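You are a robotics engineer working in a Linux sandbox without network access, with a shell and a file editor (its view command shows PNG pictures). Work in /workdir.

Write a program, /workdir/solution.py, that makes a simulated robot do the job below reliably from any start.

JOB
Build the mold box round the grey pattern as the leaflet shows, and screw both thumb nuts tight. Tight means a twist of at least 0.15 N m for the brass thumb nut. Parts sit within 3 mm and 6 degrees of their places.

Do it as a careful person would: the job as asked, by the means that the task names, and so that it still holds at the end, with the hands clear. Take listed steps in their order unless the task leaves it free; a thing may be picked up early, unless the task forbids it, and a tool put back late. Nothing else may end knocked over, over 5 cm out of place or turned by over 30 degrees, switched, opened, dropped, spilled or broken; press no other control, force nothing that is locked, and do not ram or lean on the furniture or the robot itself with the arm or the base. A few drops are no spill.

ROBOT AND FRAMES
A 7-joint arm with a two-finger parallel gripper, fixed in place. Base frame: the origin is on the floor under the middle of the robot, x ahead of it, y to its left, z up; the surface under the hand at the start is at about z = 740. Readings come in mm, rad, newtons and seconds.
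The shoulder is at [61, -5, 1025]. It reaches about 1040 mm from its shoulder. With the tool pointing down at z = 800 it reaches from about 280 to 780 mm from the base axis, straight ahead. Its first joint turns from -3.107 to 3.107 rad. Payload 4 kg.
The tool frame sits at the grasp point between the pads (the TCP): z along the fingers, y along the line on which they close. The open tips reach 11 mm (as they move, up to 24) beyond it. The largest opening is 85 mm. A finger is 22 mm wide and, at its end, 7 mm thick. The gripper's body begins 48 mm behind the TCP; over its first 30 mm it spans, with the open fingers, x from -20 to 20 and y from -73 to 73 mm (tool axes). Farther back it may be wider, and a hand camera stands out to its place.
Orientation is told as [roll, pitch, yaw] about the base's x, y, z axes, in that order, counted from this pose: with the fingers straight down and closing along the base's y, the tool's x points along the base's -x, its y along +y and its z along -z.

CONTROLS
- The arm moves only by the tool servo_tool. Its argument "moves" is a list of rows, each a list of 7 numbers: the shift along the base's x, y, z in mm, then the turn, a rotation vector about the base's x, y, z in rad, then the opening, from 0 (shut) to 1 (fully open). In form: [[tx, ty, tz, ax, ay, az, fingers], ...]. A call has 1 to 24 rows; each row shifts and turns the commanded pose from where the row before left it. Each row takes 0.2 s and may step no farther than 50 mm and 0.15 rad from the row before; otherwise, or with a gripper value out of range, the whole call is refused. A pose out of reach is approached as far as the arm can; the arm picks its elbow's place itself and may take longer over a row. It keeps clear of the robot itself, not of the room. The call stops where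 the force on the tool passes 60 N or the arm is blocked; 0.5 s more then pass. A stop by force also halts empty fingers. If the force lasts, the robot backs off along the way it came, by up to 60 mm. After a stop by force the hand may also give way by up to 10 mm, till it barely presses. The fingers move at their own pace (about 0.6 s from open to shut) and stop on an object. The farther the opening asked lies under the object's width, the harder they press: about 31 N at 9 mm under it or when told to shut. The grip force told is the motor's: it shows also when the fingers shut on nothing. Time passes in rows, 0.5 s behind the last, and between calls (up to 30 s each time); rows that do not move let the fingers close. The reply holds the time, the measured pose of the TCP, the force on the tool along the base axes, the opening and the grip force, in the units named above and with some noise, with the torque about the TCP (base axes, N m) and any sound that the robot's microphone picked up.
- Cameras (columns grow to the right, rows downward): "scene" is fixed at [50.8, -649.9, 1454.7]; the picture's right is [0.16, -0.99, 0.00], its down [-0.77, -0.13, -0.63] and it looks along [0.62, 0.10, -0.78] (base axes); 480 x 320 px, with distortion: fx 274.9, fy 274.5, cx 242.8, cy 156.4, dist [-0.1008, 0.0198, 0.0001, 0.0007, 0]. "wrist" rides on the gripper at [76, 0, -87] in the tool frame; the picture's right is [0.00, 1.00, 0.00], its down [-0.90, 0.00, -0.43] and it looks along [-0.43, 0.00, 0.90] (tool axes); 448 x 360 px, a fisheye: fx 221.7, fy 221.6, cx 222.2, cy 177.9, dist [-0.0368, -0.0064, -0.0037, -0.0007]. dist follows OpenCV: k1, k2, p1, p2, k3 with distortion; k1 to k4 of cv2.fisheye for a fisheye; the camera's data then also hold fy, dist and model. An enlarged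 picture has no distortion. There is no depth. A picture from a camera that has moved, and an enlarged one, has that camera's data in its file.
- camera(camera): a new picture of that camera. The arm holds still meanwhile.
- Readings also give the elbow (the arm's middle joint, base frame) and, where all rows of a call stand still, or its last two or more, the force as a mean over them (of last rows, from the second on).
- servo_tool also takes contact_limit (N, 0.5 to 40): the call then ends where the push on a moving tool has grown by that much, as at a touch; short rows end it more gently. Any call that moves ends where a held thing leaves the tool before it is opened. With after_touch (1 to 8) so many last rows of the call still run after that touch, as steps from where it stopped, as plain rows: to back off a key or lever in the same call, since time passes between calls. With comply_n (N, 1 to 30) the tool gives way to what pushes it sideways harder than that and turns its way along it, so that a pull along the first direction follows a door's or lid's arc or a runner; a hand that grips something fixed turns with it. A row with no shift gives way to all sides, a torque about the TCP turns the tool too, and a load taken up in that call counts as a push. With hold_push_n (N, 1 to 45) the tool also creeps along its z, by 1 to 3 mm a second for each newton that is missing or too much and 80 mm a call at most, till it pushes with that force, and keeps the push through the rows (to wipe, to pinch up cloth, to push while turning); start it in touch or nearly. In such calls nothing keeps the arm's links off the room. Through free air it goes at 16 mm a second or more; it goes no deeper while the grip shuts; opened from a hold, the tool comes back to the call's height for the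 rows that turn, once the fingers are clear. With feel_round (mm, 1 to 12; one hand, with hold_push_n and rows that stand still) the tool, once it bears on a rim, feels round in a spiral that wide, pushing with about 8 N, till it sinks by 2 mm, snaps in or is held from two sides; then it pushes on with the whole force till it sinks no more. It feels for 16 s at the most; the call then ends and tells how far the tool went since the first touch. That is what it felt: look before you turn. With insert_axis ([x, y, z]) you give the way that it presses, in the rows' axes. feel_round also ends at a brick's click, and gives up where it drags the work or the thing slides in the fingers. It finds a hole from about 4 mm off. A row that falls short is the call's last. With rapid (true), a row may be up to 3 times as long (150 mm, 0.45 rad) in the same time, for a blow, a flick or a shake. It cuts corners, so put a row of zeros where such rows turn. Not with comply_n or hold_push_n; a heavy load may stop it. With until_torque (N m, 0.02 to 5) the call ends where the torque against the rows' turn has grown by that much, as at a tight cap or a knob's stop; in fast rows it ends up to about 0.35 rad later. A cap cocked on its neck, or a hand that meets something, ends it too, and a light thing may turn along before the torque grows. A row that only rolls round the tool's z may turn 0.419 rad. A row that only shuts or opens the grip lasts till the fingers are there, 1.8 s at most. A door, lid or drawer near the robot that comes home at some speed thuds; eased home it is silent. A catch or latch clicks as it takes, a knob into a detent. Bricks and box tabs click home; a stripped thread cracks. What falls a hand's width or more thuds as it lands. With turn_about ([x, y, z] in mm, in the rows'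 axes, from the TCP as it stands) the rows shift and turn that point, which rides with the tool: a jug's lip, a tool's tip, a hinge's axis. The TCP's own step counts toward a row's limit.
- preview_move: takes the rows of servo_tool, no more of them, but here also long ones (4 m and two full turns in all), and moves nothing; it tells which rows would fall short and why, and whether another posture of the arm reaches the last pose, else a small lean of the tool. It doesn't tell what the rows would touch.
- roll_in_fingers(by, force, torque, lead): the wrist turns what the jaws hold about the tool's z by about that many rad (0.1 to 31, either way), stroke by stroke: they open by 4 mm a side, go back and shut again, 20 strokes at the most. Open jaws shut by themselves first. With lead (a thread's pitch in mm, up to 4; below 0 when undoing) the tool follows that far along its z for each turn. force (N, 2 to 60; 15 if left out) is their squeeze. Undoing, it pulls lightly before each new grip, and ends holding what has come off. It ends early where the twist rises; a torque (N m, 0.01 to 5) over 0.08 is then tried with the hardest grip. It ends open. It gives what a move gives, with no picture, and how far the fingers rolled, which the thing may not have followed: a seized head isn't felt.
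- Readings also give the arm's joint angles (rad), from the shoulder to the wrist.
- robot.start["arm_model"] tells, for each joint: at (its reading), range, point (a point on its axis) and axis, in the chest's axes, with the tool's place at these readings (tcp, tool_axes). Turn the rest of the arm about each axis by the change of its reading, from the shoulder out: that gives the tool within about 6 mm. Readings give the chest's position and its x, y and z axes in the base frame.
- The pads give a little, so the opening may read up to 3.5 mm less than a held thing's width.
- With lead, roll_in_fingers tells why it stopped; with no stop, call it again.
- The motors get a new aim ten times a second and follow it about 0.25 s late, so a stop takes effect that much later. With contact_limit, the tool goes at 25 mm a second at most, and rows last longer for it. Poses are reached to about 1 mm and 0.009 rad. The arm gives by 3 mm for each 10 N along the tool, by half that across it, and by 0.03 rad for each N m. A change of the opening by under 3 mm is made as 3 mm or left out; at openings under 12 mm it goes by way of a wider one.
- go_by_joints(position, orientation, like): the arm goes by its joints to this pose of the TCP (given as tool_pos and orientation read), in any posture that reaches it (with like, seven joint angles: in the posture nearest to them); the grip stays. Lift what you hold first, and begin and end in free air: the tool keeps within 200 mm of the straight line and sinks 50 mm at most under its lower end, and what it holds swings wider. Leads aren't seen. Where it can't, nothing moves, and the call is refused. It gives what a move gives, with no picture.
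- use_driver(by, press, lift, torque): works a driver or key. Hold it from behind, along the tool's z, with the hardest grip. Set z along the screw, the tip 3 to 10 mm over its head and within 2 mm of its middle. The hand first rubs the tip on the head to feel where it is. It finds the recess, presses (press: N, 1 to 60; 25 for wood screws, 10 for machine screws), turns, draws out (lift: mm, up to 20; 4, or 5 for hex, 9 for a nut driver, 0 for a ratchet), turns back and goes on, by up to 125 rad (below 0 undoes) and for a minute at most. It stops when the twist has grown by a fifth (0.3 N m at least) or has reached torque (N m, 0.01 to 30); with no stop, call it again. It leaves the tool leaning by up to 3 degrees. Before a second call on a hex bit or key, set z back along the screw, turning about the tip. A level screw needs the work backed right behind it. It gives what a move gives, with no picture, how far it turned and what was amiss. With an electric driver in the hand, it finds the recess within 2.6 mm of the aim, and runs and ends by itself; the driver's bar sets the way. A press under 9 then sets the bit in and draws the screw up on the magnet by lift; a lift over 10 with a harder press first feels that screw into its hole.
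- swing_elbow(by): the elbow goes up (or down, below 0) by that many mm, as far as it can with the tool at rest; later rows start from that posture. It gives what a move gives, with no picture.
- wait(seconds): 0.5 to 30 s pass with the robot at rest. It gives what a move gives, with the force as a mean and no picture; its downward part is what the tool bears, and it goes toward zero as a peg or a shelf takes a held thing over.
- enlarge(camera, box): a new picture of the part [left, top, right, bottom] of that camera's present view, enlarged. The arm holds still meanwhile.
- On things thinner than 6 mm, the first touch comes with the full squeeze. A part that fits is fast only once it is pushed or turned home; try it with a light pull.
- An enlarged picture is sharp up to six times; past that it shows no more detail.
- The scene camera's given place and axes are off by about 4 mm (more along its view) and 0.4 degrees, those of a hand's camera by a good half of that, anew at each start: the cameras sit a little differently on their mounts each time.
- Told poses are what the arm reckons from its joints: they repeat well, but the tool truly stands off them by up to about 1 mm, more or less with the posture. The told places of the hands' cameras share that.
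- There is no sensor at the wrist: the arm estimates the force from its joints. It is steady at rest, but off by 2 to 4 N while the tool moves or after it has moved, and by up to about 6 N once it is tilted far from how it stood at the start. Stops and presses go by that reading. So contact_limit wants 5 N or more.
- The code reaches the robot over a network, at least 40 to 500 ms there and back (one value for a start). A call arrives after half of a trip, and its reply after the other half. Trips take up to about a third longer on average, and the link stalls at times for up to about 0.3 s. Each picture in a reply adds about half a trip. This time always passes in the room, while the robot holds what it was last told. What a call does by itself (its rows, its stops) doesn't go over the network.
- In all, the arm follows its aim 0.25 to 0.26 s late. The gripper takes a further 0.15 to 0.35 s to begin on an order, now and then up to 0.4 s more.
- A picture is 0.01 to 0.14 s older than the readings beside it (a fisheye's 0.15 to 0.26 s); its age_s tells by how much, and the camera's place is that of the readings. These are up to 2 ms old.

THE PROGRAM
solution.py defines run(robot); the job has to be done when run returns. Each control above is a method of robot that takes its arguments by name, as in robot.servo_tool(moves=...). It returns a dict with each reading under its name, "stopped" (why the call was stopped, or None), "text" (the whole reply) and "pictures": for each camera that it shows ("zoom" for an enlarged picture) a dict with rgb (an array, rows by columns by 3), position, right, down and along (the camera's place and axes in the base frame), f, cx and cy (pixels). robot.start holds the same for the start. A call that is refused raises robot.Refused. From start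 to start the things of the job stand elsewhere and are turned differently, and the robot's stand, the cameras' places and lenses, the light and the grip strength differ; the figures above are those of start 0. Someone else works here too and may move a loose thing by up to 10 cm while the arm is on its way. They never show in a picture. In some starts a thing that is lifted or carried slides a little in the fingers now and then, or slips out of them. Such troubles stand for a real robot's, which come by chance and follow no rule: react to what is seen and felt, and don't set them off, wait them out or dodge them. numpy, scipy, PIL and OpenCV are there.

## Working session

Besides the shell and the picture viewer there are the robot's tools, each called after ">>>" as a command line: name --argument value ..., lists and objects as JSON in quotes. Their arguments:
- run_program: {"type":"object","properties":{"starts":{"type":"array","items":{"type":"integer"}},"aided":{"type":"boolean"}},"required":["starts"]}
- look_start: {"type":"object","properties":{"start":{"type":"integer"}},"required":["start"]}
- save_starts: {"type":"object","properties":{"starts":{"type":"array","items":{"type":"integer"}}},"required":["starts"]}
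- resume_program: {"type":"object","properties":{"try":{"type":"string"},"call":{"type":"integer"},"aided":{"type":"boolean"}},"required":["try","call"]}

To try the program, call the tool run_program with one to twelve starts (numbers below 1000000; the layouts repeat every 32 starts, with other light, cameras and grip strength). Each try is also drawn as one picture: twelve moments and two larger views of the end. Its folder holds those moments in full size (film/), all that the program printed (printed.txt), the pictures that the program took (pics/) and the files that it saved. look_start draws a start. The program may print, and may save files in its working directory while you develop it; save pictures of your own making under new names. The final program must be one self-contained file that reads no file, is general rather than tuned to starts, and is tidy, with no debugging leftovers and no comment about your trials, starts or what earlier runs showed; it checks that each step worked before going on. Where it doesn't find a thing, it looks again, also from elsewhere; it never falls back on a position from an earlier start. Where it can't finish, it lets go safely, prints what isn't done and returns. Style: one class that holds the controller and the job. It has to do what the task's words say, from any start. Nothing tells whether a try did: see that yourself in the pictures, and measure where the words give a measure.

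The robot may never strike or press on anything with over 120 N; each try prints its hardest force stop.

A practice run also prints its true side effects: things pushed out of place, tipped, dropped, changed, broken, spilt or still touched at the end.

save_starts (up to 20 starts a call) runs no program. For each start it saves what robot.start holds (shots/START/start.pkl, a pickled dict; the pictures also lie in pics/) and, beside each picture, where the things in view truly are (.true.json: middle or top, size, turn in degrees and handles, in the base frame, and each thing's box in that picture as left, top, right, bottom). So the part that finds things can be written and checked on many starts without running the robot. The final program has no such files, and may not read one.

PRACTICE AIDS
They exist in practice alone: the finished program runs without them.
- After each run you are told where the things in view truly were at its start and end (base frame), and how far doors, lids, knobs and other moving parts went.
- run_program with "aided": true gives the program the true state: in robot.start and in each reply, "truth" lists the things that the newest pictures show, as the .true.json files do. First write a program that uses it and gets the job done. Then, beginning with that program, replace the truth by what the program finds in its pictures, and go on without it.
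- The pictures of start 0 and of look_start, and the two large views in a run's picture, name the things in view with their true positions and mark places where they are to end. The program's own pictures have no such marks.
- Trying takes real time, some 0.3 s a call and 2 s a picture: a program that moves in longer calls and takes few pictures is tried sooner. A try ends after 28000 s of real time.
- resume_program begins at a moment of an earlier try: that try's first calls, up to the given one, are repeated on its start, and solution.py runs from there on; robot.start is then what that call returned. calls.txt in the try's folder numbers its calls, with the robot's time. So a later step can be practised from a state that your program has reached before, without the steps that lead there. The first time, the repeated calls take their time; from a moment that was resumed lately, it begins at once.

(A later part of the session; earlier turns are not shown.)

View /workdir/runs/029_start17/film.png

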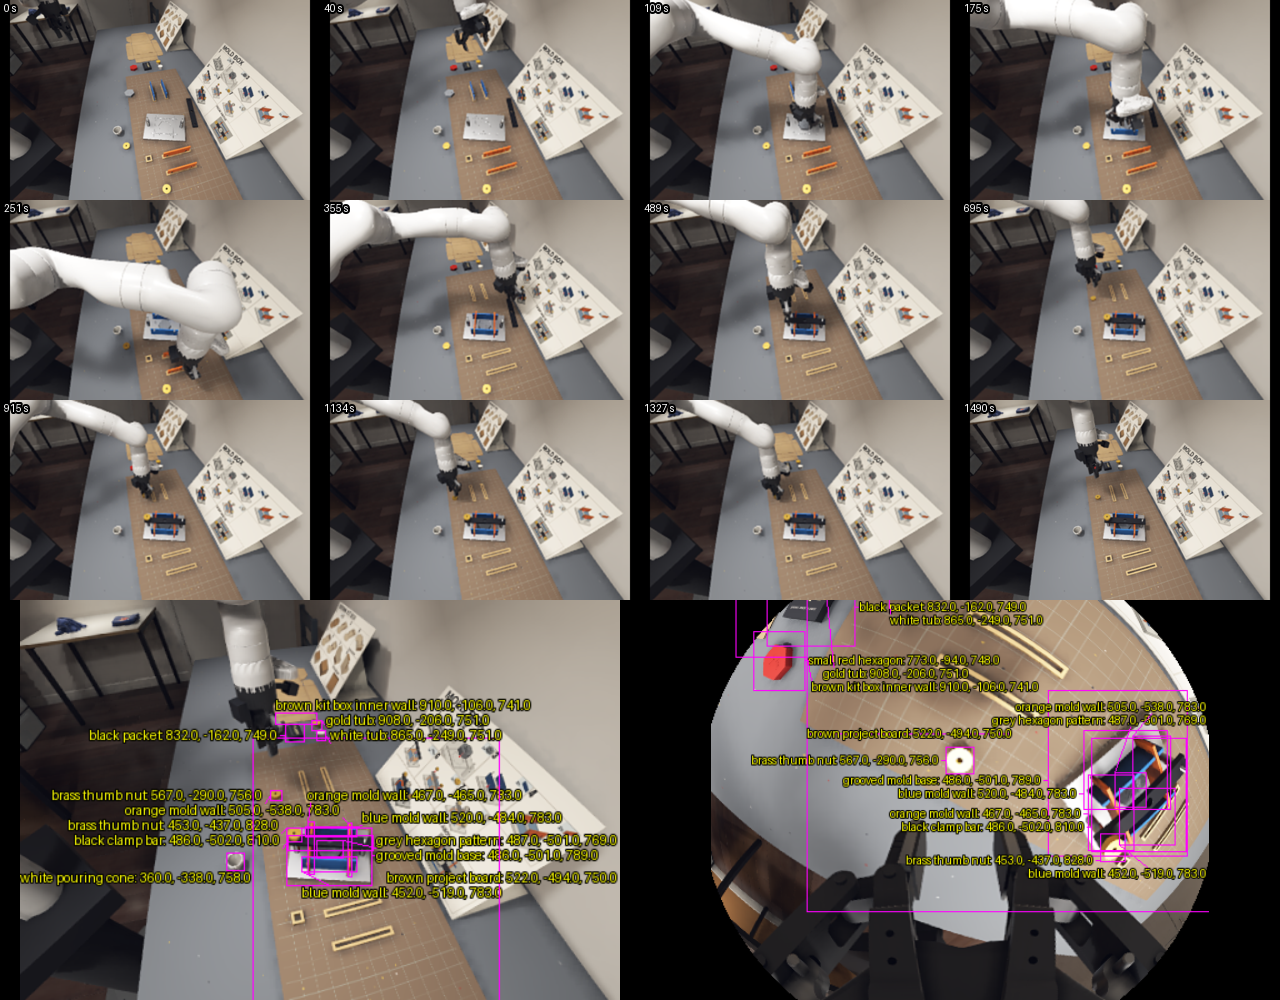

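```bash
cd /workdir; cat parts/00_head.py parts/05_tools.py parts/10_motion.py
```

```text
"""Builds the mold box of the leaflet: pattern, blue walls, orange walls, clamp bar, thumb nuts, pouring cone.

Things are found by fitting their known shapes to the edges in the hand camera's pictures.
Lengths are in mm and angles in rad; a pose is a 4 x 4 matrix in the robot's base frame.
"""
from collections import Counter
from functools import partial
from itertools import product

import cv2
import numpy as np
from scipy.spatial import ConvexHull
from scipy.spatial.transform import Rotation

TURN = 2 * np.pi
UP = np.array([0.0, 0.0, 1.0])
DOWN = np.diag([-1.0, 1.0, -1.0])      # the tool's axes at orientation [0, 0, 0]

TABLE = 740.0                          # the table's height, until it has been felt
BOARD = 9.0                            # the project board's thickness
STUD = 72.0                            # the studs' distance from the base's middle
SHARP = 0.8                            # faces whose normals agree less than this meet in a visible edge
THREAD = 6.6                           # how far a nut screws down from where it first rests on its stud
TRIES = 30                             # steps spent on one item of the job before giving up
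TWISTS = (0.25,) * 5 + (0.2, 0.2, 0.17, 0.17)    # N m asked in each spell on a nut; less where the fingers slide

# Each colour's spread, and its shades in light and shadow: the logarithms of red over green and of green over blue.
COLOURS = {
    "grey": (0.11, [(-0.02, -0.03), (0.01, 0.03)]),
    "black": (0.12, [(0, -0.07), (-0.02, -0.17)]),
    "brown": (0.13, [(0.15, 0.15), (0.1, 0.1), (0.21, 0.21)]),
    "wood": (0.13, [(0.06, 0.2), (0.1, 0.29), (0.17, 0.37)]),
    "blue": (0.16, [(-0.72, -0.52), (-0.56, -0.44), (-0.41, -0.36), (-0.26, -0.27)]),
    "orange": (0.17, [(0.4, 0.54), (0.55, 0.7), (0.58, 0.5), (0.77, 0.82), (0.76, 0.62), (0.71, 0.42), (0.62, 0.22),
                      (0.48, 0.02)]),
    "brass": (0.16, [(0.04, 0.48), (0.09, 0.68), (0.2, 0.85), (0.35, 0.75), (0.28, 0.6)]),
}

# The parts in the leaflet's order.
#   seats: x, y, z and heading of the part's middle, from the middle of the base's top
#   entry: how far over its seat it first meets anything
#   free: how far over its seat it may seem to stand when it is let go
#   width, waist: its size along its y, by which it is put in, and the point that is then between the fingers
#   depths, asides: how far the fingertips may go past that point and stand beside it, the best first
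#   across: the turn that takes its y to a second line by which it can be gripped, and its size along that
#   lies: the directions in it that may point up when it is not upright, and how many turns it then needs
WALL = dict(free=9, width=5, waist=(24, 0, 14), across=((TURN / 4, 0, 0), 44),
            lies={(1, 0, 0): 1, (0, 1, 0): 2, (0, 0, -1): 2})
PARTS = {
    "pattern": dict(seats=[(0, 0, 5.2, 0)], entry=4, free=9, width=48.5, waist=(0, 0, 2.5),
                    depths=(4.5, 2.5, 0.5, -0.5), asides=(0,), across=((0, 0, TURN / 4), 56),
                    lies={(0, 1, 0): 1, (0, 0, -1): 2}),
    "blue wall": dict(WALL, seats=[(0, y, 18, 0) for y in (38, -38)], entry=4, depths=(10, 6), asides=(0, 12, -12)),
    "orange wall": dict(WALL, seats=[(x, 0, 18, TURN / 4) for x in (41, -41)], entry=44, depths=(6, 4), asides=(0,)),
    "bar": dict(seats=[(0, 0, 45.4, 0)], entry=23.6, free=6, width=24, waist=(0, 0, 0),
                depths=(3.5, 2.5, 1.5, 0.5), asides=(0, 18, -18, 36, -36, 54, -54), lies={}),
    "nut": dict(seats=[(x, 0, 57.4 + THREAD, 0) for x in (STUD, -STUD)], entry=7, free=3, width=28,
                waist=(0, 0, 2.5), depths=(6, 4, 2), asides=(0,), lies={(0, 1, 0): 1, (0, 0, -1): 2}),
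    "cone": dict(seats=[(0, 0, 57.2, 0)], entry=12, free=6, width=36, waist=(0, 0, 13), depths=(7, 5, 3),
                 asides=(0,), lies={(0, 0.91, 0.42): 1, (0, 1, 0): 1.2, (0, 0, -1): 2}),
}


class MoldBoxBuilder:
    def __init__(self, robot):
        self.robot = robot
        self.take(robot.start)
        self.aim = self.at                 # the commanded pose
        self.opening = min(1.0, self.width / 85.0)
        arm = robot.start["arm_model"]
        joints = np.array(arm["point"])
        self.shoulder = np.array(robot.start["chest position"]) + [*joints[0, :2], joints[1, 2]]
        self.arm_length = np.linalg.norm(joints[3] - joints[1]) + np.linalg.norm(joints[5] - joints[3])
        self.hand_length = np.linalg.norm(arm["tcp"] - joints[5])
        self.lens = np.linalg.inv(self.at) @ self.told(robot.start["pictures"]["wrist"])
        self.mount = np.zeros(6)           # how the hand's camera sits off its told place
        self.cast = np.zeros(2)            # its colour cast
        self.hands, self.ups = {}, {}
        self.shapes = self.make_shapes()
        self.table = TABLE
        self.board = self.base = None
        self.fixtures = []                 # name and pose of the racks and the holder
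        self.racked = []                   # the poses at which the walls stood at first
        self.loose = {name: [] for name in PARTS}    # the poses at which parts seem to lie, the likeliest first
        self.built = {}                    # (name, seat number): the part's pose on the base
        self.astray = set()                # the kinds of which one may lie any way up
        self.balky = set()                 # the kinds of which one did not sit when it had been put in
        self.spoilt = []                   # the tool poses of grips that failed
        self.held = None                   # name and pose in the tool's frame
        self.gripped = 0.0                 # the opening at which the fingers closed on it
        self.jolted = False                # whether it has met anything since
        self.tight = set()                 # the seat numbers of the nuts that are tight
        self.calibrated = False

    # ------------------------------------------------------------------ geometry

    @staticmethod
    def unit(vector):
        return vector / np.maximum(np.linalg.norm(vector, axis=-1, keepdims=True), 1e-12)

    @staticmethod
    def turn(vector):
        return cv2.Rodrigues(np.array(vector, float))[0]

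    @staticmethod
    def between(start, end):
        """The least turn that takes one direction to another."""
        return Rotation.align_vectors(end, start)[0].as_matrix()

    @staticmethod
    def pose(point, axes=np.eye(3)):
        pose = np.eye(4)
        pose[:3, :3], pose[:3, 3] = axes, point
        return pose

    @staticmethod
    def carried(pose, points):
        return points @ pose[:3, :3].T + pose[:3, 3]

    @staticmethod
    def ring(count, phase=0.0):
        angles = phase + np.arange(count) * TURN / count
        return np.c_[np.cos(angles), np.sin(angles), np.zeros(count)]

    @staticmethod
    def apart(a, b):
        """The distance and the angle between two poses."""
        cosine = (np.trace(a[:3, :3].T @ b[:3, :3]) - 1) / 2
        return np.linalg.norm(a[:3, 3] - b[:3, 3]), np.arccos(np.clip(cosine, -1, 1))

    def shifted(self, pose, shift):
        return self.pose(pose[:3, 3] + shift, pose[:3, :3])

    def nudge(self, change):
        return self.pose(change[:3], self.turn(change[3:]))

    def told(self, picture):
        """A camera's pose as the robot tells it."""
        axes = np.array([picture["right"], picture["down"], picture["along"]], float).T
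        return self.pose(picture["position"], Rotation.from_matrix(axes).as_matrix())

    @staticmethod
    def project(view, points):
        """The pixels at which a view shows the points."""
        x, y, z = ((points - view["eye"][:3, 3]) @ view["eye"][:3, :3]).T
        k = view.get("dist", np.zeros(5))
        if view.get("model") == "fisheye":
            radius = np.hypot(x, y) + 1e-9
            angle = np.arctan2(radius, z)
            scale = angle * np.polyval([k[3], k[2], k[1], k[0], 1], angle ** 2) / radius
        else:
            scale = 1 / np.maximum(z, 1e-3)
            square = np.minimum((x * x + y * y) * scale ** 2, 4)
            scale = scale * (1 + k[0] * square + k[1] * square ** 2)
        return np.c_[view["cx"] + view["f"] * x * scale, view["cy"] + view.get("fy", view["f"]) * y * scale]

    # ------------------------------------------------------------------ the arm

    def take(self, reply):
        """Notes the readings of a reply."""
        self.reply = reply
        self.at = self.pose(reply["tool_pos"], Rotation.from_euler("xyz", reply["orientation"]).as_matrix() @ DOWN)
        self.width = reply["grip_width"]
        return reply

    def attitude(self, tool):
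        """A tool pose's lean (a rotation vector) and its heading about the vertical."""
        axis = np.cross(-UP, tool[:3, 2])
        lean = axis / max(np.linalg.norm(axis), 1e-9) * np.arccos(np.clip(-tool[2, 2], -1, 1))
        level = self.turn(-lean) @ tool[:3, :3] @ DOWN
        return lean, np.arctan2(level[1, 0], level[0, 0])

    def bearing(self, tool):
        """The direction in which the wrist lies from the shoulder."""
        wrist = tool[:3, 3] - self.hand_length * tool[:3, 2] - self.shoulder
        return np.arctan2(wrist[1], wrist[0])

    def roll(self, tool):
        """The last joint's place in its travel, 0 to 2 pi; at both ends the camera is on the robot's side."""
        return (self.attitude(tool)[1] - self.bearing(tool)) % TURN

    def stretch(self, tool):
        """How far the wrist is from the shoulder, less the arm's length."""
        return np.linalg.norm(tool[:3, 3] - self.hand_length * tool[:3, 2] - self.shoulder) - self.arm_length

    def upright(self, point, roll):
        """The tool pointing down at a point."""
        tool = self.pose(point, DOWN)
        return self.pose(point, self.turn(UP * (self.bearing(tool) + roll)) @ DOWN)

    def within_reach(self, tool, spare=12.0):
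        """The pose, leaning outward just enough for the arm to reach it."""
        out = self.unit(np.cross(tool[:3, 3] - self.shoulder, UP))
        for angle in np.arange(0, 0.9, 0.004):
            leaning = self.pose(tool[:3, 3], self.turn(out * angle) @ tool[:3, :3])
            if self.stretch(leaning) <= -spare:
                break
        return leaning

    def leaflet(self):
        """The pose of the leaflet, which leans back behind the board; its y points away from the robot."""
        away = self.board[:3, 1] * np.sign(self.board[:3, 1] @ (self.board[:3, 3] - self.shoulder))
        return self.pose(self.board[:3, 3] + away * 200, np.c_[np.cross(away, UP), away, UP])

    def off_the_leaflet(self, tool):
        """The pose, drawn toward the robot just enough to keep the hand well clear of the leaflet."""
        if self.board is None:
            return tool
        _, y, z = self.carried(np.linalg.inv(self.leaflet()) @ tool, self.hand(85)["corners"]).T
        return self.shifted(tool, -self.leaflet()[:3, 1] * max(0.0, (y - 0.5 * z).max() + 35))

    def rows(self, path):
        """The rows that take the tool from the first pose through the others."""
        turns = [Rotation.from_matrix(b[:3, :3] @ a[:3, :3].T).as_rotvec() for a, b in zip(path, path[1:])]
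        return [[float(v) for v in (*(b - a)[:3, 3], *turn, self.opening)] for a, b, turn in zip(path, path[1:], turns)]

    def follow(self, path, rest=0, **options):
        """Runs the tool through the poses, one to a row. Tells whether it got to the end."""
        path = list(path) + [path[-1]] * rest
        for first in range(0, len(path), 24):
            part = path[first:first + 24]
            rows = self.rows([self.aim] + part)
            start, self.aim = self.aim, part[-1]
            reply = self.take(self.robot.servo_tool(moves=rows, **options))
            stop = reply["stopped"] or ""
            self.jolted |= bool(stop)
            if "row's line" in stop:
                way = self.unit(self.aim[:3, 3] - start[:3, 3])
                self.aim = self.shifted(start, way * (way @ (self.at[:3, 3] - start[:3, 3])))
            elif stop or "out of reach" in reply["text"]:
                self.aim = self.at
            else:
                continue
            return False
        return True

    def line(self, goal, step=40.0, swing=0.13, start=None):
        """Poses on the straight way to the goal."""
        start = self.aim if start is None else start
        shift = goal[:3, 3] - start[:3, 3]
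        turn = Rotation.from_matrix(goal[:3, :3] @ start[:3, :3].T).as_rotvec()
        count = int(max(np.linalg.norm(shift) / step, np.linalg.norm(turn) / swing)) + 1
        return [self.pose(start[:3, 3] + shift * s, self.turn(turn * s) @ start[:3, :3])
                for s in np.arange(1, count + 1) / count]

    def route(self, start, goal, height, step=40.0, swing=0.13):
        """Poses on the way up to a height, across and down; the wrist turns within its travel."""
        (lean0, yaw0), (lean1, _) = self.attitude(start), self.attitude(goal)
        roll = self.roll(start)
        if start is self.aim:
            roll += TURN * np.round((self.reply["joint angles"][6] + np.pi - roll) / TURN)
        yaw1 = yaw0 + self.roll(goal) - roll + self.bearing(goal) - self.bearing(start)
        a, b = (np.r_[tool[:2, 3], max(tool[2, 3], height)] for tool in (start, goal))
        across = [self.within_reach(self.pose(a + (b - a) * s, self.turn(lean0 + (lean1 - lean0) * s)
                                              @ self.turn(UP * (yaw0 + (yaw1 - yaw0) * s)) @ DOWN))
                  for s in np.linspace(0, 1, 161)]
        fine = (self.line(across[0], 4, 0.015, start) + across + self.line(goal, 4, 0.015, across[-1]))
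        path = [start]
        for tool, ahead in zip(fine, fine[1:]):
            gap, angle = self.apart(path[-1], ahead)
            if gap > step or angle > swing or (tool is across[0] and start[2, 3] < height - 3):
                path.append(tool)
        return path[1:] + [goal]

    def headroom(self):
        """The height of the TCP at which the hand, with what it holds, clears everything on the table."""
        tops = [self.carried(poses[0], self.shapes[name]["corners"])[:, 2].max()
                for name, poses in self.loose.items() if poses]
        below = 0.0
        if self.held:
            below = np.linalg.norm(self.held[1][:3, 3]) + self.shapes[self.held[0]]["radius"]
            below = min(below, 55.0) if self.held[1][2, 2] < -0.95 and self.at[2, 2] < -0.95 else below
        return max(tops + [self.table + 90]) + max(below, 24.0) + 16

    def travel(self, goal, height=0.0, slack=1.0):
        """Takes the hand to a pose over everything on the table."""
        for _ in range(3):
            arrived = self.follow(self.route(self.aim, goal, max(height, self.headroom()), 30 if self.held else 44), 2)
            gap, angle = self.apart(self.at, goal)
            self.check_held()
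            if not self.reply["stopped"] and gap < 2.5 * slack and angle < 0.02 * slack:
                return
            if self.reply["stopped"]:
                self.aim = self.at
                self.follow(self.line(self.within_reach(self.shifted(self.at, UP * 25))))
            elif not arrived:
                self.take(self.robot.swing_elbow(by=300))
                self.aim = self.at
            else:
                self.aim = self.at
        raise RuntimeError("the arm did not get to where it should")

    def straighten(self):
        """Brings the arm into its plain posture, with the elbow over the line from the shoulder to the hand."""
        roll = self.near_roll([TURN / 4, TURN * 3 / 4])
        tool = self.within_reach(self.upright(np.maximum(self.at[:3, 3], [-np.inf, -np.inf, self.table + 250]), roll))
        self.follow(self.line(self.pose(tool[:3, 3], self.at[:3, :3])))
        try:
            self.take(self.robot.go_by_joints(
                position=tool[:3, 3].tolist(), like=[float(self.bearing(tool)), 0.4, 0, 1.5, 0, 1.3, roll - np.pi],
                orientation=Rotation.from_matrix(tool[:3, :3] @ DOWN).as_euler("xyz").tolist()))
        except self.robot.Refused:
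            self.take(self.robot.swing_elbow(by=300))
        self.aim = self.at

    def fingers(self, width):
        """Sets the opening and lets the fingers get there."""
        self.opening = float(np.clip(width / 85.0, 0, 1))
        self.follow([self.aim], 1)

    def feel(self, shift, force=6.0, step=2.0):
        """Moves straight until something is touched. Tells whether it was."""
        return not self.follow(self.line(self.shifted(self.aim, shift), step), contact_limit=force)

    def move(self, goal, step=20.0, rest=2):
        """Moves straight to a pose through free air."""
        if not self.follow(self.line(goal, step), rest):
            self.check_held()
            raise RuntimeError("the hand was stopped on its way")
        self.check_held()

    def align(self, goal):
        """Brings the tool to a pose more finely than a single move does; each hop overcomes the dead band."""
        aim = goal
        for _ in range(4):
            self.move(self.pose(aim[:3, 3] + UP * 2.5, self.turn(UP * 0.02) @ aim[:3, :3]), rest=0)
            self.move(aim)
            shift, turn = (goal - self.at)[:3, 3], Rotation.from_matrix(goal[:3, :3] @ self.at[:3, :3].T).as_rotvec()
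            if np.linalg.norm(shift[:2]) < 0.25 and abs(turn[2]) < 0.003:
                return
            aim = self.pose(aim[:3, 3] + 0.8 * shift, self.turn(0.8 * turn) @ aim[:3, :3])

    # ------------------------------------------------------------------ the hand's camera

    def eye(self, tool, mount=None):
        """The camera's pose for a tool pose."""
        return tool @ self.lens @ self.nudge(self.mount if mount is None else mount)

    def picture(self, points, margin=12.0):
        """An enlarged picture that takes in the points, with the tool pose that it was taken from."""
        eye, fisheye = self.eye(self.at), self.robot.start["pictures"]["wrist"]
        pixels = self.project(dict(fisheye, eye=eye), points)
        rows, columns = fisheye["rgb"].shape[:2]
        low, high = pixels.min(0), pixels.max(0)
        half = np.clip((high - low).max() / 2 + margin, 37, 150)
        u, v = np.clip((low + high) / 2, half, [columns - half, rows - half])
        view = self.robot.enlarge(camera="wrist", box=[int(u - half), int(v - half), int(u + half), int(v + half)])
        view = dict(view["pictures"]["zoom"], width=self.width, held=self.held)
        view["tool"] = self.pose(self.at[:3, 3], self.told(view)[:3, :3] @ self.lens[:3, :3].T)
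        view["eye"] = self.eye(view["tool"])
        return view

    def look_at(self, point, radius, distance, roll, slant=0.3):
        """Takes a picture of what lies round a point, seen clear of the fingers at that slant to the tool."""
        height = self.headroom()
        ray = np.array([-np.sin(slant), 0, np.cos(slant)])
        tool = self.upright(point, roll)
        for angle in np.arange(0, 0.9, 0.02):
            axes = self.turn(self.unit(np.cross(point - self.shoulder, UP)) * angle) @ tool[:3, :3]
            least = (height - point[2] + axes[2] @ self.lens[:3, 3]) / max(-axes[2] @ ray, 0.3)
            goal = self.pose(point - axes @ (self.lens[:3, 3] + ray * max(distance, least)), axes)
            goal = self.off_the_leaflet(goal)
            if self.stretch(goal) < -20:
                break
        self.travel(goal, slack=8)
        return self.picture(point + radius * self.ring(8) @ axes.T, 0)
```

```bash
cd /workdir; cat parts/40_grip.py
```

```text
    # ------------------------------------------------------------------ planning grips

    def seat(self, name, number):
        """A part's place in the base's frame."""
        *point, heading = PARTS[name]["seats"][number]
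        return self.pose(point, self.turn(UP * heading))

    def posture_cost(self, tool):
        """How awkward a tool pose is for the arm; infinite where it cannot be had."""
        lean = np.arccos(np.clip(-tool[2, 2], -1, 1))
        off = abs(self.roll(tool) - np.pi)
        wrist = np.linalg.norm((tool[:3, 3] - (self.hand_length + 75) * tool[:3, 2] - self.shoulder)[:2])
        if lean > 1.0 or self.stretch(tool) > -4.5 or off > (2.7 if lean < 0.3 else 1.9) or wrist < 230:
            return np.inf
        return (0.5 * lean + 0.02 * off ** 2 + 0.01 * max(0, self.stretch(tool) + 30) * min(lean, 0.3)
                + 0.003 * max(0, 300 - wrist))

    def crowding(self, tool, width, things, floor, rises=(0,)):
        """What it costs to have the hand this near to things; infinite where it would touch one or the floor."""
        hand = self.hand(width)
        if self.carried(tool, hand["corners"])[:, 2].min() < floor + 0.5:
            return np.inf
        gap = min(self.gap(hand, self.shifted(tool, UP * rise), things) for rise in rises)
        return np.inf if gap < 1.0 else 0.06 * max(0, 5 - gap)

    def placing(self, name, grip):
        """The cost, number and pose on the base of the best free seat for a part that is held like this."""
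        folds = self.shapes[name]["folds"] or 24
        ways = []
        for number, k in product(self.missing(name), range(folds)):
            seat = self.seat(name, number) @ self.nudge([0, 0, 0, 0, 0, k * TURN / folds])
            tool = self.base @ seat @ np.linalg.inv(grip)
            cost = max(self.posture_cost(tool), self.posture_cost(self.shifted(tool, UP * (PARTS[name]["entry"] + 4))))
            taken = any(np.linalg.norm((self.base @ seat - other)[:2, 3]) < 8 for other in self.loose[name][:1])
            ways.append((cost + 0.5 * (name == "pattern" and k % 3 > 0) + 2 * taken, number, seat, tool))
        best = (np.inf, None, None)
        for cost, number, seat, tool in sorted(ways, key=lambda way: way[0]):
            if cost >= best[0]:
                break
            cost += self.crowding(tool, PARTS[name]["width"] + 8, self.fixed_things(), self.table + BOARD, (0, 20))
            best = min(best, (cost, number, seat), key=lambda way: way[0])
        return best

    def symmetries(self, name):
        folds = self.shapes[name]["folds"] or 24
        return [self.turn(UP * k * TURN / folds) for k in range(folds)]

    def lies(self, name, grip, width, drop=8):
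        """The ways to set down a part held like this, the best first: cost, its upward direction and its height."""
        if name not in self.ups:
            self.ups[name] = np.unique([[0, 0, 0, 1]] + [
                [turns, *(axes @ self.unit(np.array(up, float))).round(6) + 0.0]
                for up, turns in PARTS[name]["lies"].items() for axes in self.symmetries(name)], axis=0)
        turns, ups = self.ups[name][:, 0], self.ups[name][:, 1:]
        rises = ups @ grip[:3, :3].T
        hand = (self.hand(width + 9)["corners"] + [0, 0, self.tip(width) - self.tip(width + 9)] - grip[:3, 3]) @ rises.T
        heights = -(self.shapes[name]["corners"] @ ups.T).min(0)
        drops = np.maximum(0.4 - hand.min(0) - heights, 0)
        costs = 3 * turns + np.arccos(np.clip(-rises[:, 2], -1, 1)) + abs(rises[:, 1]) + 1.5 * drops
        return [(costs[k], ups[k], heights[k] + drops[k]) for k in np.argsort(costs)
                if drops[k] < drop and rises[k, 2] < -0.5]

    def pinches(self, name, pose):
        """Ways to pinch a part: the tool's axes in its frame, its width, and the slant (None when gripped across)."""
        part, folds = PARTS[name], self.shapes[name]["folds"]
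        plain = pose[2, 2] > 0.995 and (folds or self.stretch(self.upright(pose[:3, 3] + UP * 25, np.pi)) < -20)
        lines = [((0, 0, 0), part["width"])] + ([part["across"]] if "across" in part and not plain else [])
        for (line, width), axes, slant, flip in product(lines, self.symmetries(name)[:(folds or 24) // 2],
                                                        np.arange(-19, 21) * TURN / 40, (0, np.pi)):
            own = axes @ self.turn(line) @ self.turn([0, slant, 0]) @ DOWN @ self.turn(UP * flip)
            if (slant == 0 or not plain) and pose[2, :3] @ own[:, 2] < -0.54:
                yield own, width, (abs(slant) if width == part["width"] else None)

    def grips(self, name, pose, floor):
        """Ways to take a part as it lies: cost, tool pose, width, and whether it can be put in from that grip."""
        part, folds = PARTS[name], self.shapes[name]["folds"]
        for own, width, slant in self.pinches(name, pose):
            waist = self.carried(pose, np.array(part["waist"]) * (np.clip(-3 * own[:, 2], -1, 1) if folds else 1))
            square, back = pose[:3, :3] @ own, UP * self.tip(width)
            ends = (22, -22, 40, -40) * bool(folds == 2 and abs(own[0, 2]) < 0.01)
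            for aside in part["asides"] if slant == 0 else (0, 4, -4, 7, -7, 10, -10, *ends):
                point = waist + square[:, 0] * aside
                for angle in np.arange(0, 0.36 if folds and slant == 0 else 0.001, 0.005):
                    axes = self.turn(self.unit(np.cross(point - self.shoulder, UP)) * angle) @ square
                    if self.stretch(self.pose(point - axes @ back, axes)) < (-14 if angle < 0.03 else -8):
                        break
                direct = (slant is not None and slant <= (0 if folds else 0.72) and abs(aside) < 40
                          and abs(square[:, 1] @ axes[:, 2]) < (0.13 if "wall" in name else 0.06))
                tool = self.pose(point - axes @ back, axes)
                cost = (self.posture_cost(tool) + 2 * angle + abs(aside) * (0.01 if slant == 0 else 0.03)
                        + 0.01 * abs(self.roll(tool) - np.pi - self.reply["joint angles"][6]))
                low = self.carried(tool, self.hand(width)["corners"])[:, 2].min()
                skew = abs(square[:, 2] @ axes[:, 1]) * width / 2
                for rank, depth in enumerate(part["depths"] if slant == 0 else (7, 5, 3, 1)):
                    if cost < np.inf and low + axes[2, 2] * depth > floor + 0.5 and depth > skew - 1.5:
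                        deep = self.shifted(tool, axes[:, 2] * depth)
                        lies = [(0.8 * slant - 3,)] if direct else self.lies(name, np.linalg.inv(deep) @ pose, width)
                        if lies:
                            yield cost + 0.08 * rank + 3 + lies[0][0], deep, width, direct

    def plan_grip(self, name, pose):
        """The best way to take a part: cost, tool pose, width, opening, and whether it can be put in from that grip."""
        things = self.obstacles(pose) + self.rack_under(name, pose)
        lowest = self.carried(pose, self.shapes[name]["corners"])[:, 2].min()
        floor = self.table + BOARD
        if lowest < floor - 3:
            floor, things = self.table, things + [("board", self.board)]
        floor = np.clip(lowest, floor - 0.7, floor + 0.7)
        best, previews = (np.inf,), {}
        for cost, tool, width, direct in sorted(self.grips(name, pose, floor), key=lambda way: way[0]):
            if cost >= best[0]:
                break
            attitude = tool[:3, :3].round(3).tobytes()
            if not previews.get(attitude, True):
                continue
            crowd, opening = min((self.crowding(tool, width + room, things, floor) + extra, width + room)
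                                 for room, extra in ((13, 0), (7, 0.1)))
            crowd += 1.5 * sum(max(np.array(self.apart(tool, other)) / (15, 0.25)) < 1 for other in self.spoilt)
            if cost + crowd >= best[0] or self.gap(self.hand(opening), tool, [(name, pose)]) < 0.5:
                continue
            if attitude not in previews:
                previews[attitude] = self.within_the_arms_means(tool)
            if previews[attitude]:
                later = self.placing(name, np.linalg.inv(tool) @ pose)[0] if direct else 0
                way = (cost + crowd + min(0.5 * later, 4), tool, width, opening, direct and later < np.inf)
                best = min(best, way, key=lambda way: way[0])
        return best

    def within_the_arms_means(self, tool):
        """Whether the robot itself holds that it can get to a pose that leans."""
        if tool[2, 2] < -0.94:
            return True
        path = self.route(self.aim, self.backed(tool, 75), self.headroom())
        path = [self.aim] + path[::-(len(path) // 22 + 1)][::-1] + [tool]
        return "every row is in reach" in self.robot.preview_move(moves=self.rows(path))["text"]

    # ------------------------------------------------------------------ picking up and setting down

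    def check_held(self):
        """Raises if the part is no longer between the fingers."""
        if self.held and ("left the tool" in (self.reply["stopped"] or "") or self.width < 0.9 * self.gripped - 1.5):
            name, grip = self.held
            self.held = None
            place, things = self.at @ grip, self.fixed_things()
            while place[2, 3] > self.ground(place[:3, 3]) + 21 and self.gap(self.shapes[name], place, things) > 0:
                place = self.shifted(place, -UP * 3)
            self.astray.add(name)
            self.loose[name].insert(0, place)
            raise RuntimeError(f"the {name} slipped out of the fingers")

    def backed(self, tool, distance):
        """A tool pose drawn back along its fingers."""
        return self.within_reach(self.shifted(tool, -tool[:3, 2] * distance), 4)

    def shifts(self, name, pose):
        """How a part may be shifted: the point that is pushed, the direction, how far, and its poses on the way."""
        middle, shares = pose[:3, 3], (0, 0.1, 0.3, 0.6, 1)
        arm = 0.7 * self.shapes[name]["corners"][:, 0].max() * pose[:3, 0]
        for way, far in product(self.ring(16, np.arctan2(pose[1, 0], pose[0, 0])), (22, 40, 80, 125)):
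            if far > 40 and abs(way @ pose[:3, 0]) < 0.99:
                continue
            yield middle, way, far, [self.shifted(pose, way * far * share) for share in shares]
            for end in (arm, -arm) if self.shapes[name]["folds"] == 2 and abs(way @ pose[:3, 0]) < 0.1 else ():
                pivot, angle = middle - 0.7 * end, np.cross(end, way)[2] * far / (1.7 * end @ end)
                swings = [self.pose(pivot, self.turn(UP * angle * share)) for share in shares]
                yield middle + end, way, far, [swing @ self.shifted(pose, -pivot) for swing in swings]

    def strokes(self, name, pose, point, way):
        """Tool poses from which a part can be pushed like that: cost, pose, opening, and whether it presses on top."""
        long, central = self.shapes[name]["folds"] == 2, np.allclose(point, pose[:3, 3])
        for roll in np.arange(1.4, 5, 0.4) if central else ():
            yield 9, self.within_reach(self.upright(point + UP * (self.tip(0) + 2), roll)), 0, True
        corners = self.carried(pose, self.shapes[name]["corners"])
        level = max(self.ground(point) + 1.5, corners[:, 2].max() - 8)
        slant = abs(way @ pose[:3, 0]) * long
        opening = (45 if slant < 0.1 else 14) * (long and central)
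        for side in () if 0.1 < slant < 0.99 else (way, -way):
            axes = np.c_[side, np.cross(side, UP), -UP]
            for behind in np.arange(14, 45, 2) - ((corners - point) @ way).min():
                tips = np.r_[(point - way * behind)[:2], level]
                tool = self.pose(tips, axes)
                for _ in range(4):
                    tool = self.within_reach(self.pose(tips - tool[:3, 2] * self.tip(opening), axes))
                    tips[2] += level - self.carried(tool, self.hand(opening)["corners"])[:, 2].min()
                if self.gap(self.hand(opening), tool, [(name, pose)]) > 3.5:
                    yield slant, tool, opening, False
                    break

    def plan_stroke(self, name, pose):
        """The best way to shift a part to where it can be gripped: cost, its goal, the shift, and the stroke."""
        things = self.obstacles(pose) + [("board", self.board)] * bool(self.ground(pose[:3, 3]) == self.table)
        ways = []
        for point, way, far, steps in self.shifts(name, pose):
            gaps = [self.gap(self.shapes[name], step, things, 40) for step in steps]
            if min(gaps) > min(gaps[0] - 0.5, 4):
                goal = self.loose[name][0] = self.settled(name, steps[-1]) if gaps[-1] > 3 else steps[-1]
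                uneven = len({self.ground(corner) for corner in self.carried(goal, self.shapes[name]["corners"])}) > 1
                far_out = max(0, self.stretch(self.upright(goal[:3, 3] + UP * 24, np.pi)) + 15)
                cost = min(self.plan_grip(name, goal)[0], 20 + far_out / 5 - gaps[-1] / 10)
                ways.append((cost + far / 100 + 5 * uneven, goal, point, way, far))
        self.loose[name][0], best = pose, (np.inf,)
        for cost, goal, point, way, far in sorted(ways, key=lambda item: item[0]):
            for extra, tool, opening, on_top in self.strokes(name, pose, point, way) if cost < best[0] else ():
                extra += max(self.crowding(step, opening, things, self.table) + self.posture_cost(step)
                             for step in (self.shifted(tool, way * (far + 4) * share) for share in (0, 0.5, 1)))
                best = min(best, (cost + extra, goal, way * far, tool, opening, on_top), key=lambda item: item[0])
        return best

    def draw_out(self, name, pose):
        """Shifts a part that cannot be gripped as it lies into the open and into reach, with the fingertips."""
        cost, *stroke = self.plan_stroke(name, pose)
        if cost == np.inf:
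            self.loose[name].append(self.loose[name].pop(0))
            raise RuntimeError(f"there is no room to grip the {name}")
        goal, shift, tool, opening, on_top = stroke
        height = np.ptp(self.carried(pose, self.shapes[name]["corners"])[:, 2]) + 6
        self.opening = opening / 85
        self.astray.add(name)
        self.travel(self.shifted(tool, UP * height))
        if self.feel(-UP * (height + 6 * on_top), step=1.5) != on_top:
            raise RuntimeError(f"the fingers did not get hold of the {name}")
        if on_top:
            self.follow(self.line(self.shifted(self.aim, shift), 3), hold_push_n=6)
        else:
            self.feel(shift + 4 * self.unit(shift), 12, 4)
        self.loose[name][0] = goal
        self.aim = self.at
        self.move(self.shifted(self.aim, UP * 2 - 3 * self.unit(shift)), 4, 0)
        self.move(self.shifted(self.aim, UP * 25), 8, 0)

    def pick(self, name, pose, views, tool, width, opening, direct):
        """Takes a part and lifts it a little."""
        self.opening = opening / 85
        above = self.backed(tool, 42)
        self.spoilt.append(tool)
        self.travel(self.backed(tool, 42 if tool[2, 2] < -0.9 else 75))
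        view = self.picture(self.carried(pose, self.shapes[name]["corners"]), 22)
        if self.fit([view], name, pose, [1, 1, 0.7, 0.02, 0.02, 0.02])[1] < 0.35:
            raise RuntimeError(f"the {name} is no longer where it was")
        shift = (self.fit(views + [view], name, pose, self.slack(name))[0] - pose)[:3, 3] * [1, 1, 0]
        pose, tool = self.shifted(pose, shift), self.shifted(tool, shift)
        self.move(self.shifted(above, shift), rest=0)
        near = self.backed(tool, 8)
        if not self.follow(self.line(near, 5) + self.line(tool, 2, start=near), contact_limit=8):
            if np.linalg.norm((self.at - tool)[:3, 3]) > 2.5:
                raise RuntimeError(f"the fingers met something on their way to the {name}")
            self.move(self.shifted(self.aim, UP * 1.2))
        elif not direct:
            wide, shut = (self.carried(tool, self.hand(w)["corners"])[:, 2].min() for w in (opening, width))
            if shut < self.ground(pose[:3, 3]) + 2.5:
                felt = self.feel(UP * (shut - wide - 4.5), 6, 1)
                self.move(self.shifted(self.aim, UP * (wide - shut + 0.3)) if felt else tool)
        self.fingers(0)
        if not -1.5 - 0.07 * width < self.width - width < 1.5:
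            raise RuntimeError(f"the fingers did not close on the {name}")
        self.spoilt.pop()
        grip = np.linalg.inv(self.at) @ pose
        grip[1, 3] = (np.linalg.inv(tool) @ pose)[1, 3]
        if width == WALL["width"]:
            grip[:3, :3] = self.between(grip[:3, 1] * np.sign(grip[1, 1]), [0, 1, 0]) @ grip[:3, :3]
            grip[1, 3] = 0
        self.held, self.gripped, self.jolted = (name, grip), self.width, False
        self.loose[name].pop(0)
        self.fixtures += self.rack_under(name, pose)
        self.move(self.within_reach(self.shifted(self.aim, UP * 3), 3), 3, 0)

    def let_go(self):
        """Opens the fingers a little and draws them back; the part is noted where it is left."""
        name, grip = self.held
        self.held = None
        self.note(name, self.at @ grip)
        self.fingers(self.gripped + 9.5)
        self.move(self.backed(self.aim, 22), 8, 0)

    def resting_places(self, name, grip):
        """Poses on the table or board at which a held part may be set down, the best first."""
        now = self.at @ grip
        spots = now[:3, 3] + np.c_[np.indices((31, 31)).T.reshape(-1, 2) - 15, np.zeros(961)] * 20
        x, y, _ = abs((spots - self.board[:3, 3]) @ self.board[:3, :3]).T
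        radius = np.linalg.norm((spots - self.shoulder)[:, :2], axis=1)
        spots = spots[(x < 330) & (y < 290) & (radius > 430) & (radius < 725)]
        places = []
        for cost, up, height in self.lies(name, grip, self.gripped, 30)[:2]:
            level = self.between(now[:3, :3] @ up, UP) @ now[:3, :3]
            for spot, swing in product(spots, np.arange(-7, 9) * TURN / 16):
                place = self.pose([*spot[:2], self.ground(spot) + height], self.turn(UP * swing) @ level)
                places.append((cost + np.linalg.norm((spot - now[:3, 3])[:2]) / 300 + 0.05 * abs(swing)
                               + self.posture_cost(place @ np.linalg.inv(grip)), place))
        return [place for cost, place in sorted(places, key=lambda item: item[0]) if cost < np.inf]

    def choose_rest(self, name, grip):
        """A free place for the held part from which it can be taken well, or None."""
        shape, things, tried = self.shapes[name], self.obstacles() + [("board", self.board)], []
        for place in self.resting_places(name, grip):
            tool, floor = place @ np.linalg.inv(grip), self.ground(place[:3, 3])
            around = self.carried(place, shape["corners"][::3])[:, None] * [1, 1, 0] + self.ring(4) * 12
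            if (any(max(np.array(self.apart(place, other)) / (70, 0.6)) < 1 for _, other in tried)
                    or any(self.ground(point) != floor for point in around.reshape(-1, 3))
                    or self.gap(shape, place, things[:-1]) < 14
                    or self.crowding(self.shifted(tool, UP * 2), self.gripped + 13, things[:-1], floor) > 0
                    or self.gap(self.hand(self.gripped + 13), tool, things[-1:]) < 0.3):
                continue
            turns = self.ups[name][np.argmax(self.ups[name][:, 1:] @ place[2, :3]), 0]
            later = min(self.plan_grip(name, self.settled(name, place))[0], 50)
            tried.append((later if self.within_the_arms_means(tool) else np.inf, place))
            if tried[-1][0] < 1.5 + 3.5 * turns or len(tried) == 16:
                break
        cost, place = min(tried, key=lambda item: item[0], default=(np.inf, None))
        return place if cost < np.inf else None

    def set_down(self):
        """Sets the held part down, as nearly upright as its grip allows."""
        name, grip = self.held
        place = self.choose_rest(name, grip)
        if place is None:
            raise RuntimeError(f"there is no room to set the {name} down")
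        shape, things, tool = self.shapes[name], self.obstacles(), place @ np.linalg.inv(grip)
        low = self.line(self.shifted(tool, UP * 3), 6, 0.04)
        if all(self.carried(step @ grip, shape["corners"])[:, 2].min() > self.table + BOARD + 1.5
               and min(self.gap(shape, step @ grip, things), self.gap(self.hand(self.width), step, things)) > 4
               for step in low):
            self.move(low[-1], 6, 0)
        else:
            self.travel(self.within_reach(self.shifted(tool, UP * 25), 3),
                        self.table + 105 + np.linalg.norm(grip[:3, 3]) + shape["radius"])
            self.refit_grip()
            tool = place @ np.linalg.inv(self.held[1])
            self.move(self.within_reach(self.shifted(tool, UP * 15), 3), 5)
        self.feel(UP * (tool[2, 3] - 4 - self.aim[2, 3]), 5.5, 1.5)
        self.check_held()
        self.let_go()
```

```bash
cd /workdir; cat parts/45_insert.py parts/50_job.py
```

```text
    # ------------------------------------------------------------------ putting a part in

    def refit_grip(self):
        """Measures how the part sits in the fingers, in which it may have slid down or, less likely, aside or round.

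        Tells whether that is sure: a wall is seen edgewise, which shows little more than how far down it is."""
        name, grip = self.held
        view = self.picture(self.carried(self.at @ grip, self.shapes[name]["corners"]), 25)
        tool, pivot = view["tool"], self.pose([0, 0, self.tip(self.width) - 6])
        down = self.unit(-tool[2, :3] * [1, 0, 1])
        edgewise = self.gripped < 10
        unlikely = (0.12 if self.jolted else 0.3) if edgewise else 0.03
        fits = []
        for drop, x, pitch in product((0, 2.5, 5, 7.5, -4), (0, 3, -3, 7, -7), (0, 0.07, -0.07, 0.17, -0.17)):
            seed = tool @ pivot @ self.nudge([*(down * drop + [x, 0, 0]), 0, pitch, 0]) @ np.linalg.inv(pivot) @ grip
            plain = x == pitch == 0 and drop >= 0
            slack = [1.5, 0.5, 1.5, 0.015, 0.015, 0.01]
            if plain and edgewise:
                slack = [0.4, 0.3, 1.0 if drop else 0.15, 0.005, 0.005, 0.005]
            pose, merit = self.fit([view], name, seed, slack, 1.5, tool[:3, :3])
            gap, angle = self.apart(pose, tool @ grip)
            fits.append((merit - 0.004 * gap - 0.3 * angle - (not plain) * unlikely, pose, plain))
        merit, pose, plain = max(fits, key=lambda item: item[0])
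        if merit < 0.3:
            raise RuntimeError(f"the {name} is not seen to sit in the fingers as it should")
        self.held = (name, np.linalg.inv(tool) @ pose)
        return plain or not edgewise

    def over(self, seat, rise=0.0):
        """The tool's pose at which the held part stands that far over a seat."""
        return self.shifted(self.base @ seat @ np.linalg.inv(self.held[1]), UP * rise)

    def height_over(self, seat):
        return (self.at - self.over(seat))[2, 3]

    def lower(self, seat):
        """Lowers the held part by feel, feeling round where it stands on a rim. Tells whether it may be let go."""
        name = self.held[0]
        for attempt in range(3):
            if attempt:
                self.take(self.robot.servo_tool(moves=self.rows([self.aim] * 3), hold_push_n=10, feel_round=3,
                                                insert_axis=[0, 0, -1]))
                self.aim = self.at
                self.check_held()
                if "wall" in name and self.refit_base():
                    self.move(self.over(seat, self.height_over(seat) + 1.2), 2)
                elif np.linalg.norm((self.at - self.over(seat))[:2, 3]) > 8:
                    break
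            self.feel(-UP * max(self.height_over(seat) + 6, 3), 8)
            self.check_held()
            enough = 1.5 if name in self.balky and not attempt else PARTS[name]["free"]
            if self.height_over(seat) > enough:
                self.refit_grip()
            if self.height_over(seat) < enough:
                return True
            if "wall" in name and self.height_over(seat) > PARTS[name]["free"]:
                break
        return False

    def doubt(self, name):
        """Has the built-in parts of a kind looked at again."""
        for key in [key for key in self.built if key[0] == name]:
            self.loose[name].insert(0, self.base @ self.built.pop(key))

    def insert(self):
        """Carries the held part to the base, puts it into a free seat and lets go; failing that, sets it down."""
        name = self.held[0]
        entry, tried = PARTS[name]["entry"], []
        self.move(self.within_reach(self.shifted(self.aim, UP * 9), 3), 3, 0)
        for _ in range(3):
            cost, _, seat = self.placing(name, self.held[1])
            if cost == np.inf:
                break
            self.travel(self.within_reach(self.over(seat, max(self.headroom() - self.over(seat)[2, 3], entry + 18)), 5))
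            if not self.refit_grip():
                break
            if not self.refit_base():
                self.find_base(self.base[:3, 3])
                continue
            tried = [self.base @ seat]
            self.move(self.within_reach(self.over(seat, self.height_over(seat)), 5), rest=0)
            if not self.follow(self.line(self.over(seat, entry + 8), 5), 2, contact_limit=12):
                self.check_held()
                break
            if not self.refit_grip():
                break
            if not self.refit_base():
                continue
            self.align(self.over(seat, entry + 4.5))
            if self.lower(seat):
                self.let_go()
                self.doubt(name)
                return
            self.move(self.shifted(self.at, UP * (entry + 10 - self.height_over(seat))), 4, 0)
            if "wall" in name:
                break
        self.aim = self.at
        self.set_down()
        self.loose[name][:0] = tried
        raise RuntimeError(f"the {name} does not go in as it is held")

    # ------------------------------------------------------------------ the job

    def seated(self, name, number, pose):
        """Whether a part at this pose sits properly in a seat."""
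        off = np.linalg.inv(self.base @ self.seat(name, number)) @ pose
        rises = (self.carried(off, self.shapes[name]["corners"]) - self.shapes[name]["corners"])[:, 2]
        folds = self.shapes[name]["folds"]
        twist = abs(np.sin(folds / 2 * np.arctan2(off[1, 0], off[0, 0])) * 2 / max(folds, 1))
        return (np.linalg.norm(off[:2, 3]) < 2.2 and rises.max() < 2.4 and rises.min() > -3 - THREAD * (name == "nut")
                and off[2, 2] > np.cos(0.08) and twist < 0.08)

    def build_in(self, name):
        """Takes one part of a kind a step on: turns it upright, puts it in, or sees that it sits."""
        pose, views = self.find(name)
        for number in self.missing(name):
            if self.seated(name, number, pose):
                self.built[name, number] = np.linalg.inv(self.base) @ self.loose[name].pop(0)
                return
        if self.over_base(pose[:3, 3]):
            self.balky.add(name)
        if name == "pattern":
            pose = self.along_its_number(pose, views)
        cost, *way = self.plan_grip(name, pose)
        twins = self.loose[name][1:len(self.missing(name))]
        if cost > 3 and twins and not self.over_base(pose[:3, 3]) and self.plan_grip(name, twins[0])[0] < cost - 2:
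            self.loose[name].insert(0, self.loose[name].pop(1))
        elif cost == np.inf:
            self.draw_out(name, pose)
        else:
            self.pick(name, pose, views, *way)
            try:
                if way[3]:
                    self.insert()
                else:
                    self.set_down()
            except RuntimeError:
                if self.built and not self.tight:
                    self.doubt(list(self.built)[-1][0])
                raise

    def tighten(self, number):
        """Screws a nut that sits on its stud down on the bar, till the twist has twice in a row been felt."""
        seat = self.seat("nut", number)
        lowest = seat[2, 3] - THREAD - 3.5 + self.tip(28)

        def goal(rise=0.0):
            height = max(self.built["nut", number][2, 3] - 4 + self.tip(28), lowest) + rise
            return self.upright(self.carried(self.base, np.r_[seat[:2, 3], height]), 4.45)

        self.opening = 38 / 85
        self.travel(goal(30))
        if not self.refit_base():
            self.find_base(self.base[:3, 3])
            raise RuntimeError("the base is no longer where it was")
        self.align(goal(18))
        if self.feel(-UP * 18, 8):
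            raise RuntimeError("the fingers met something on their way to the nut")
        twists = 0
        for twist in TWISTS:
            sunk = self.base[2, 3] + lowest - self.at[2, 3]
            if sunk > 1:
                self.move(self.shifted(self.aim, UP * sunk))
            self.take(self.robot.roll_in_fingers(by=31, force=15, torque=twist, lead=1))
            self.aim, self.opening = self.at, self.width / 85
            twists = twists + 1 if "rose to the torque" in self.reply["text"] else 0
            if twists == 2:
                break
        self.move(self.backed(self.aim, 25), 8, 0)
        self.built.pop(("nut", number))
        seen = self.examine("nut", self.base @ self.shifted(seat, -UP * THREAD))
        if not seen or not self.seated("nut", number, seen[0]):
            self.loose["nut"].insert(0, self.base @ seat)
            raise RuntimeError("the nut is not on its stud")
        self.built["nut", number] = np.linalg.inv(self.base) @ seen[0]
        if twists < 2 or self.built["nut", number][2, 3] > seat[2, 3] - THREAD + 2.5:
            raise RuntimeError("the nut is not yet tight on the bar")
        self.tight.add(number)

    def undone(self):
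        """What is left to do, in the leaflet's order: a description and a step toward it."""
        steps = [("find the base", self.calibrate)] * (not self.calibrated)
        steps += [("find the parts", lambda: self.survey(PARTS))] * (self.board is None)
        for name in PARTS:
            steps += [(f"put in {name} {k + 1}", partial(self.build_in, name)) for k in self.missing(name)]
            if name == "nut":
                steps += [(f"tighten nut {k + 1}", partial(self.tighten, k)) for k in range(2) if k not in self.tight]
        return steps

    def recover(self):
        """Frees the hand after something went wrong: what it holds is set down."""
        self.aim = self.at
        self.check_held()
        if self.held:
            self.set_down()
        else:
            self.fingers(max(self.width + 9, 20))
            self.follow(self.line(self.backed(self.aim, 30), 10))

    def withdraw(self):
        """Takes the hand up and away from the work; what it still holds is first lowered till it rests."""
        self.aim = self.at
        if self.held:
            self.feel(UP * (self.table - self.at[2, 3]), step=4)
            self.fingers(self.width + 12)
            self.held = None
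        self.follow(self.line(self.backed(self.aim, 30), 10))
        self.follow(self.line(self.within_reach(self.shifted(self.aim, UP * 100))), 1)

    def run(self):
        """Works through the job; a step that goes wrong is begun again from a new look."""
        tries, troubled = Counter(), False
        while self.undone() and tries[self.undone()[0][0]] < TRIES:
            what, step = self.undone()[0]
            tries[what] += 1
            try:
                if troubled:
                    self.recover()
                troubled = False
                step()
            except (RuntimeError, ValueError, self.robot.Refused) as trouble:
                print(f"While trying to {what}: {trouble}.")
                troubled = True
        self.withdraw()
        left = [what for what, _ in self.undone()]
        print("Not done: " + ", ".join(left) + "." if left else "The mold box is built and both nuts are tight.")


def run(robot):
    MoldBoxBuilder(robot).run()
```

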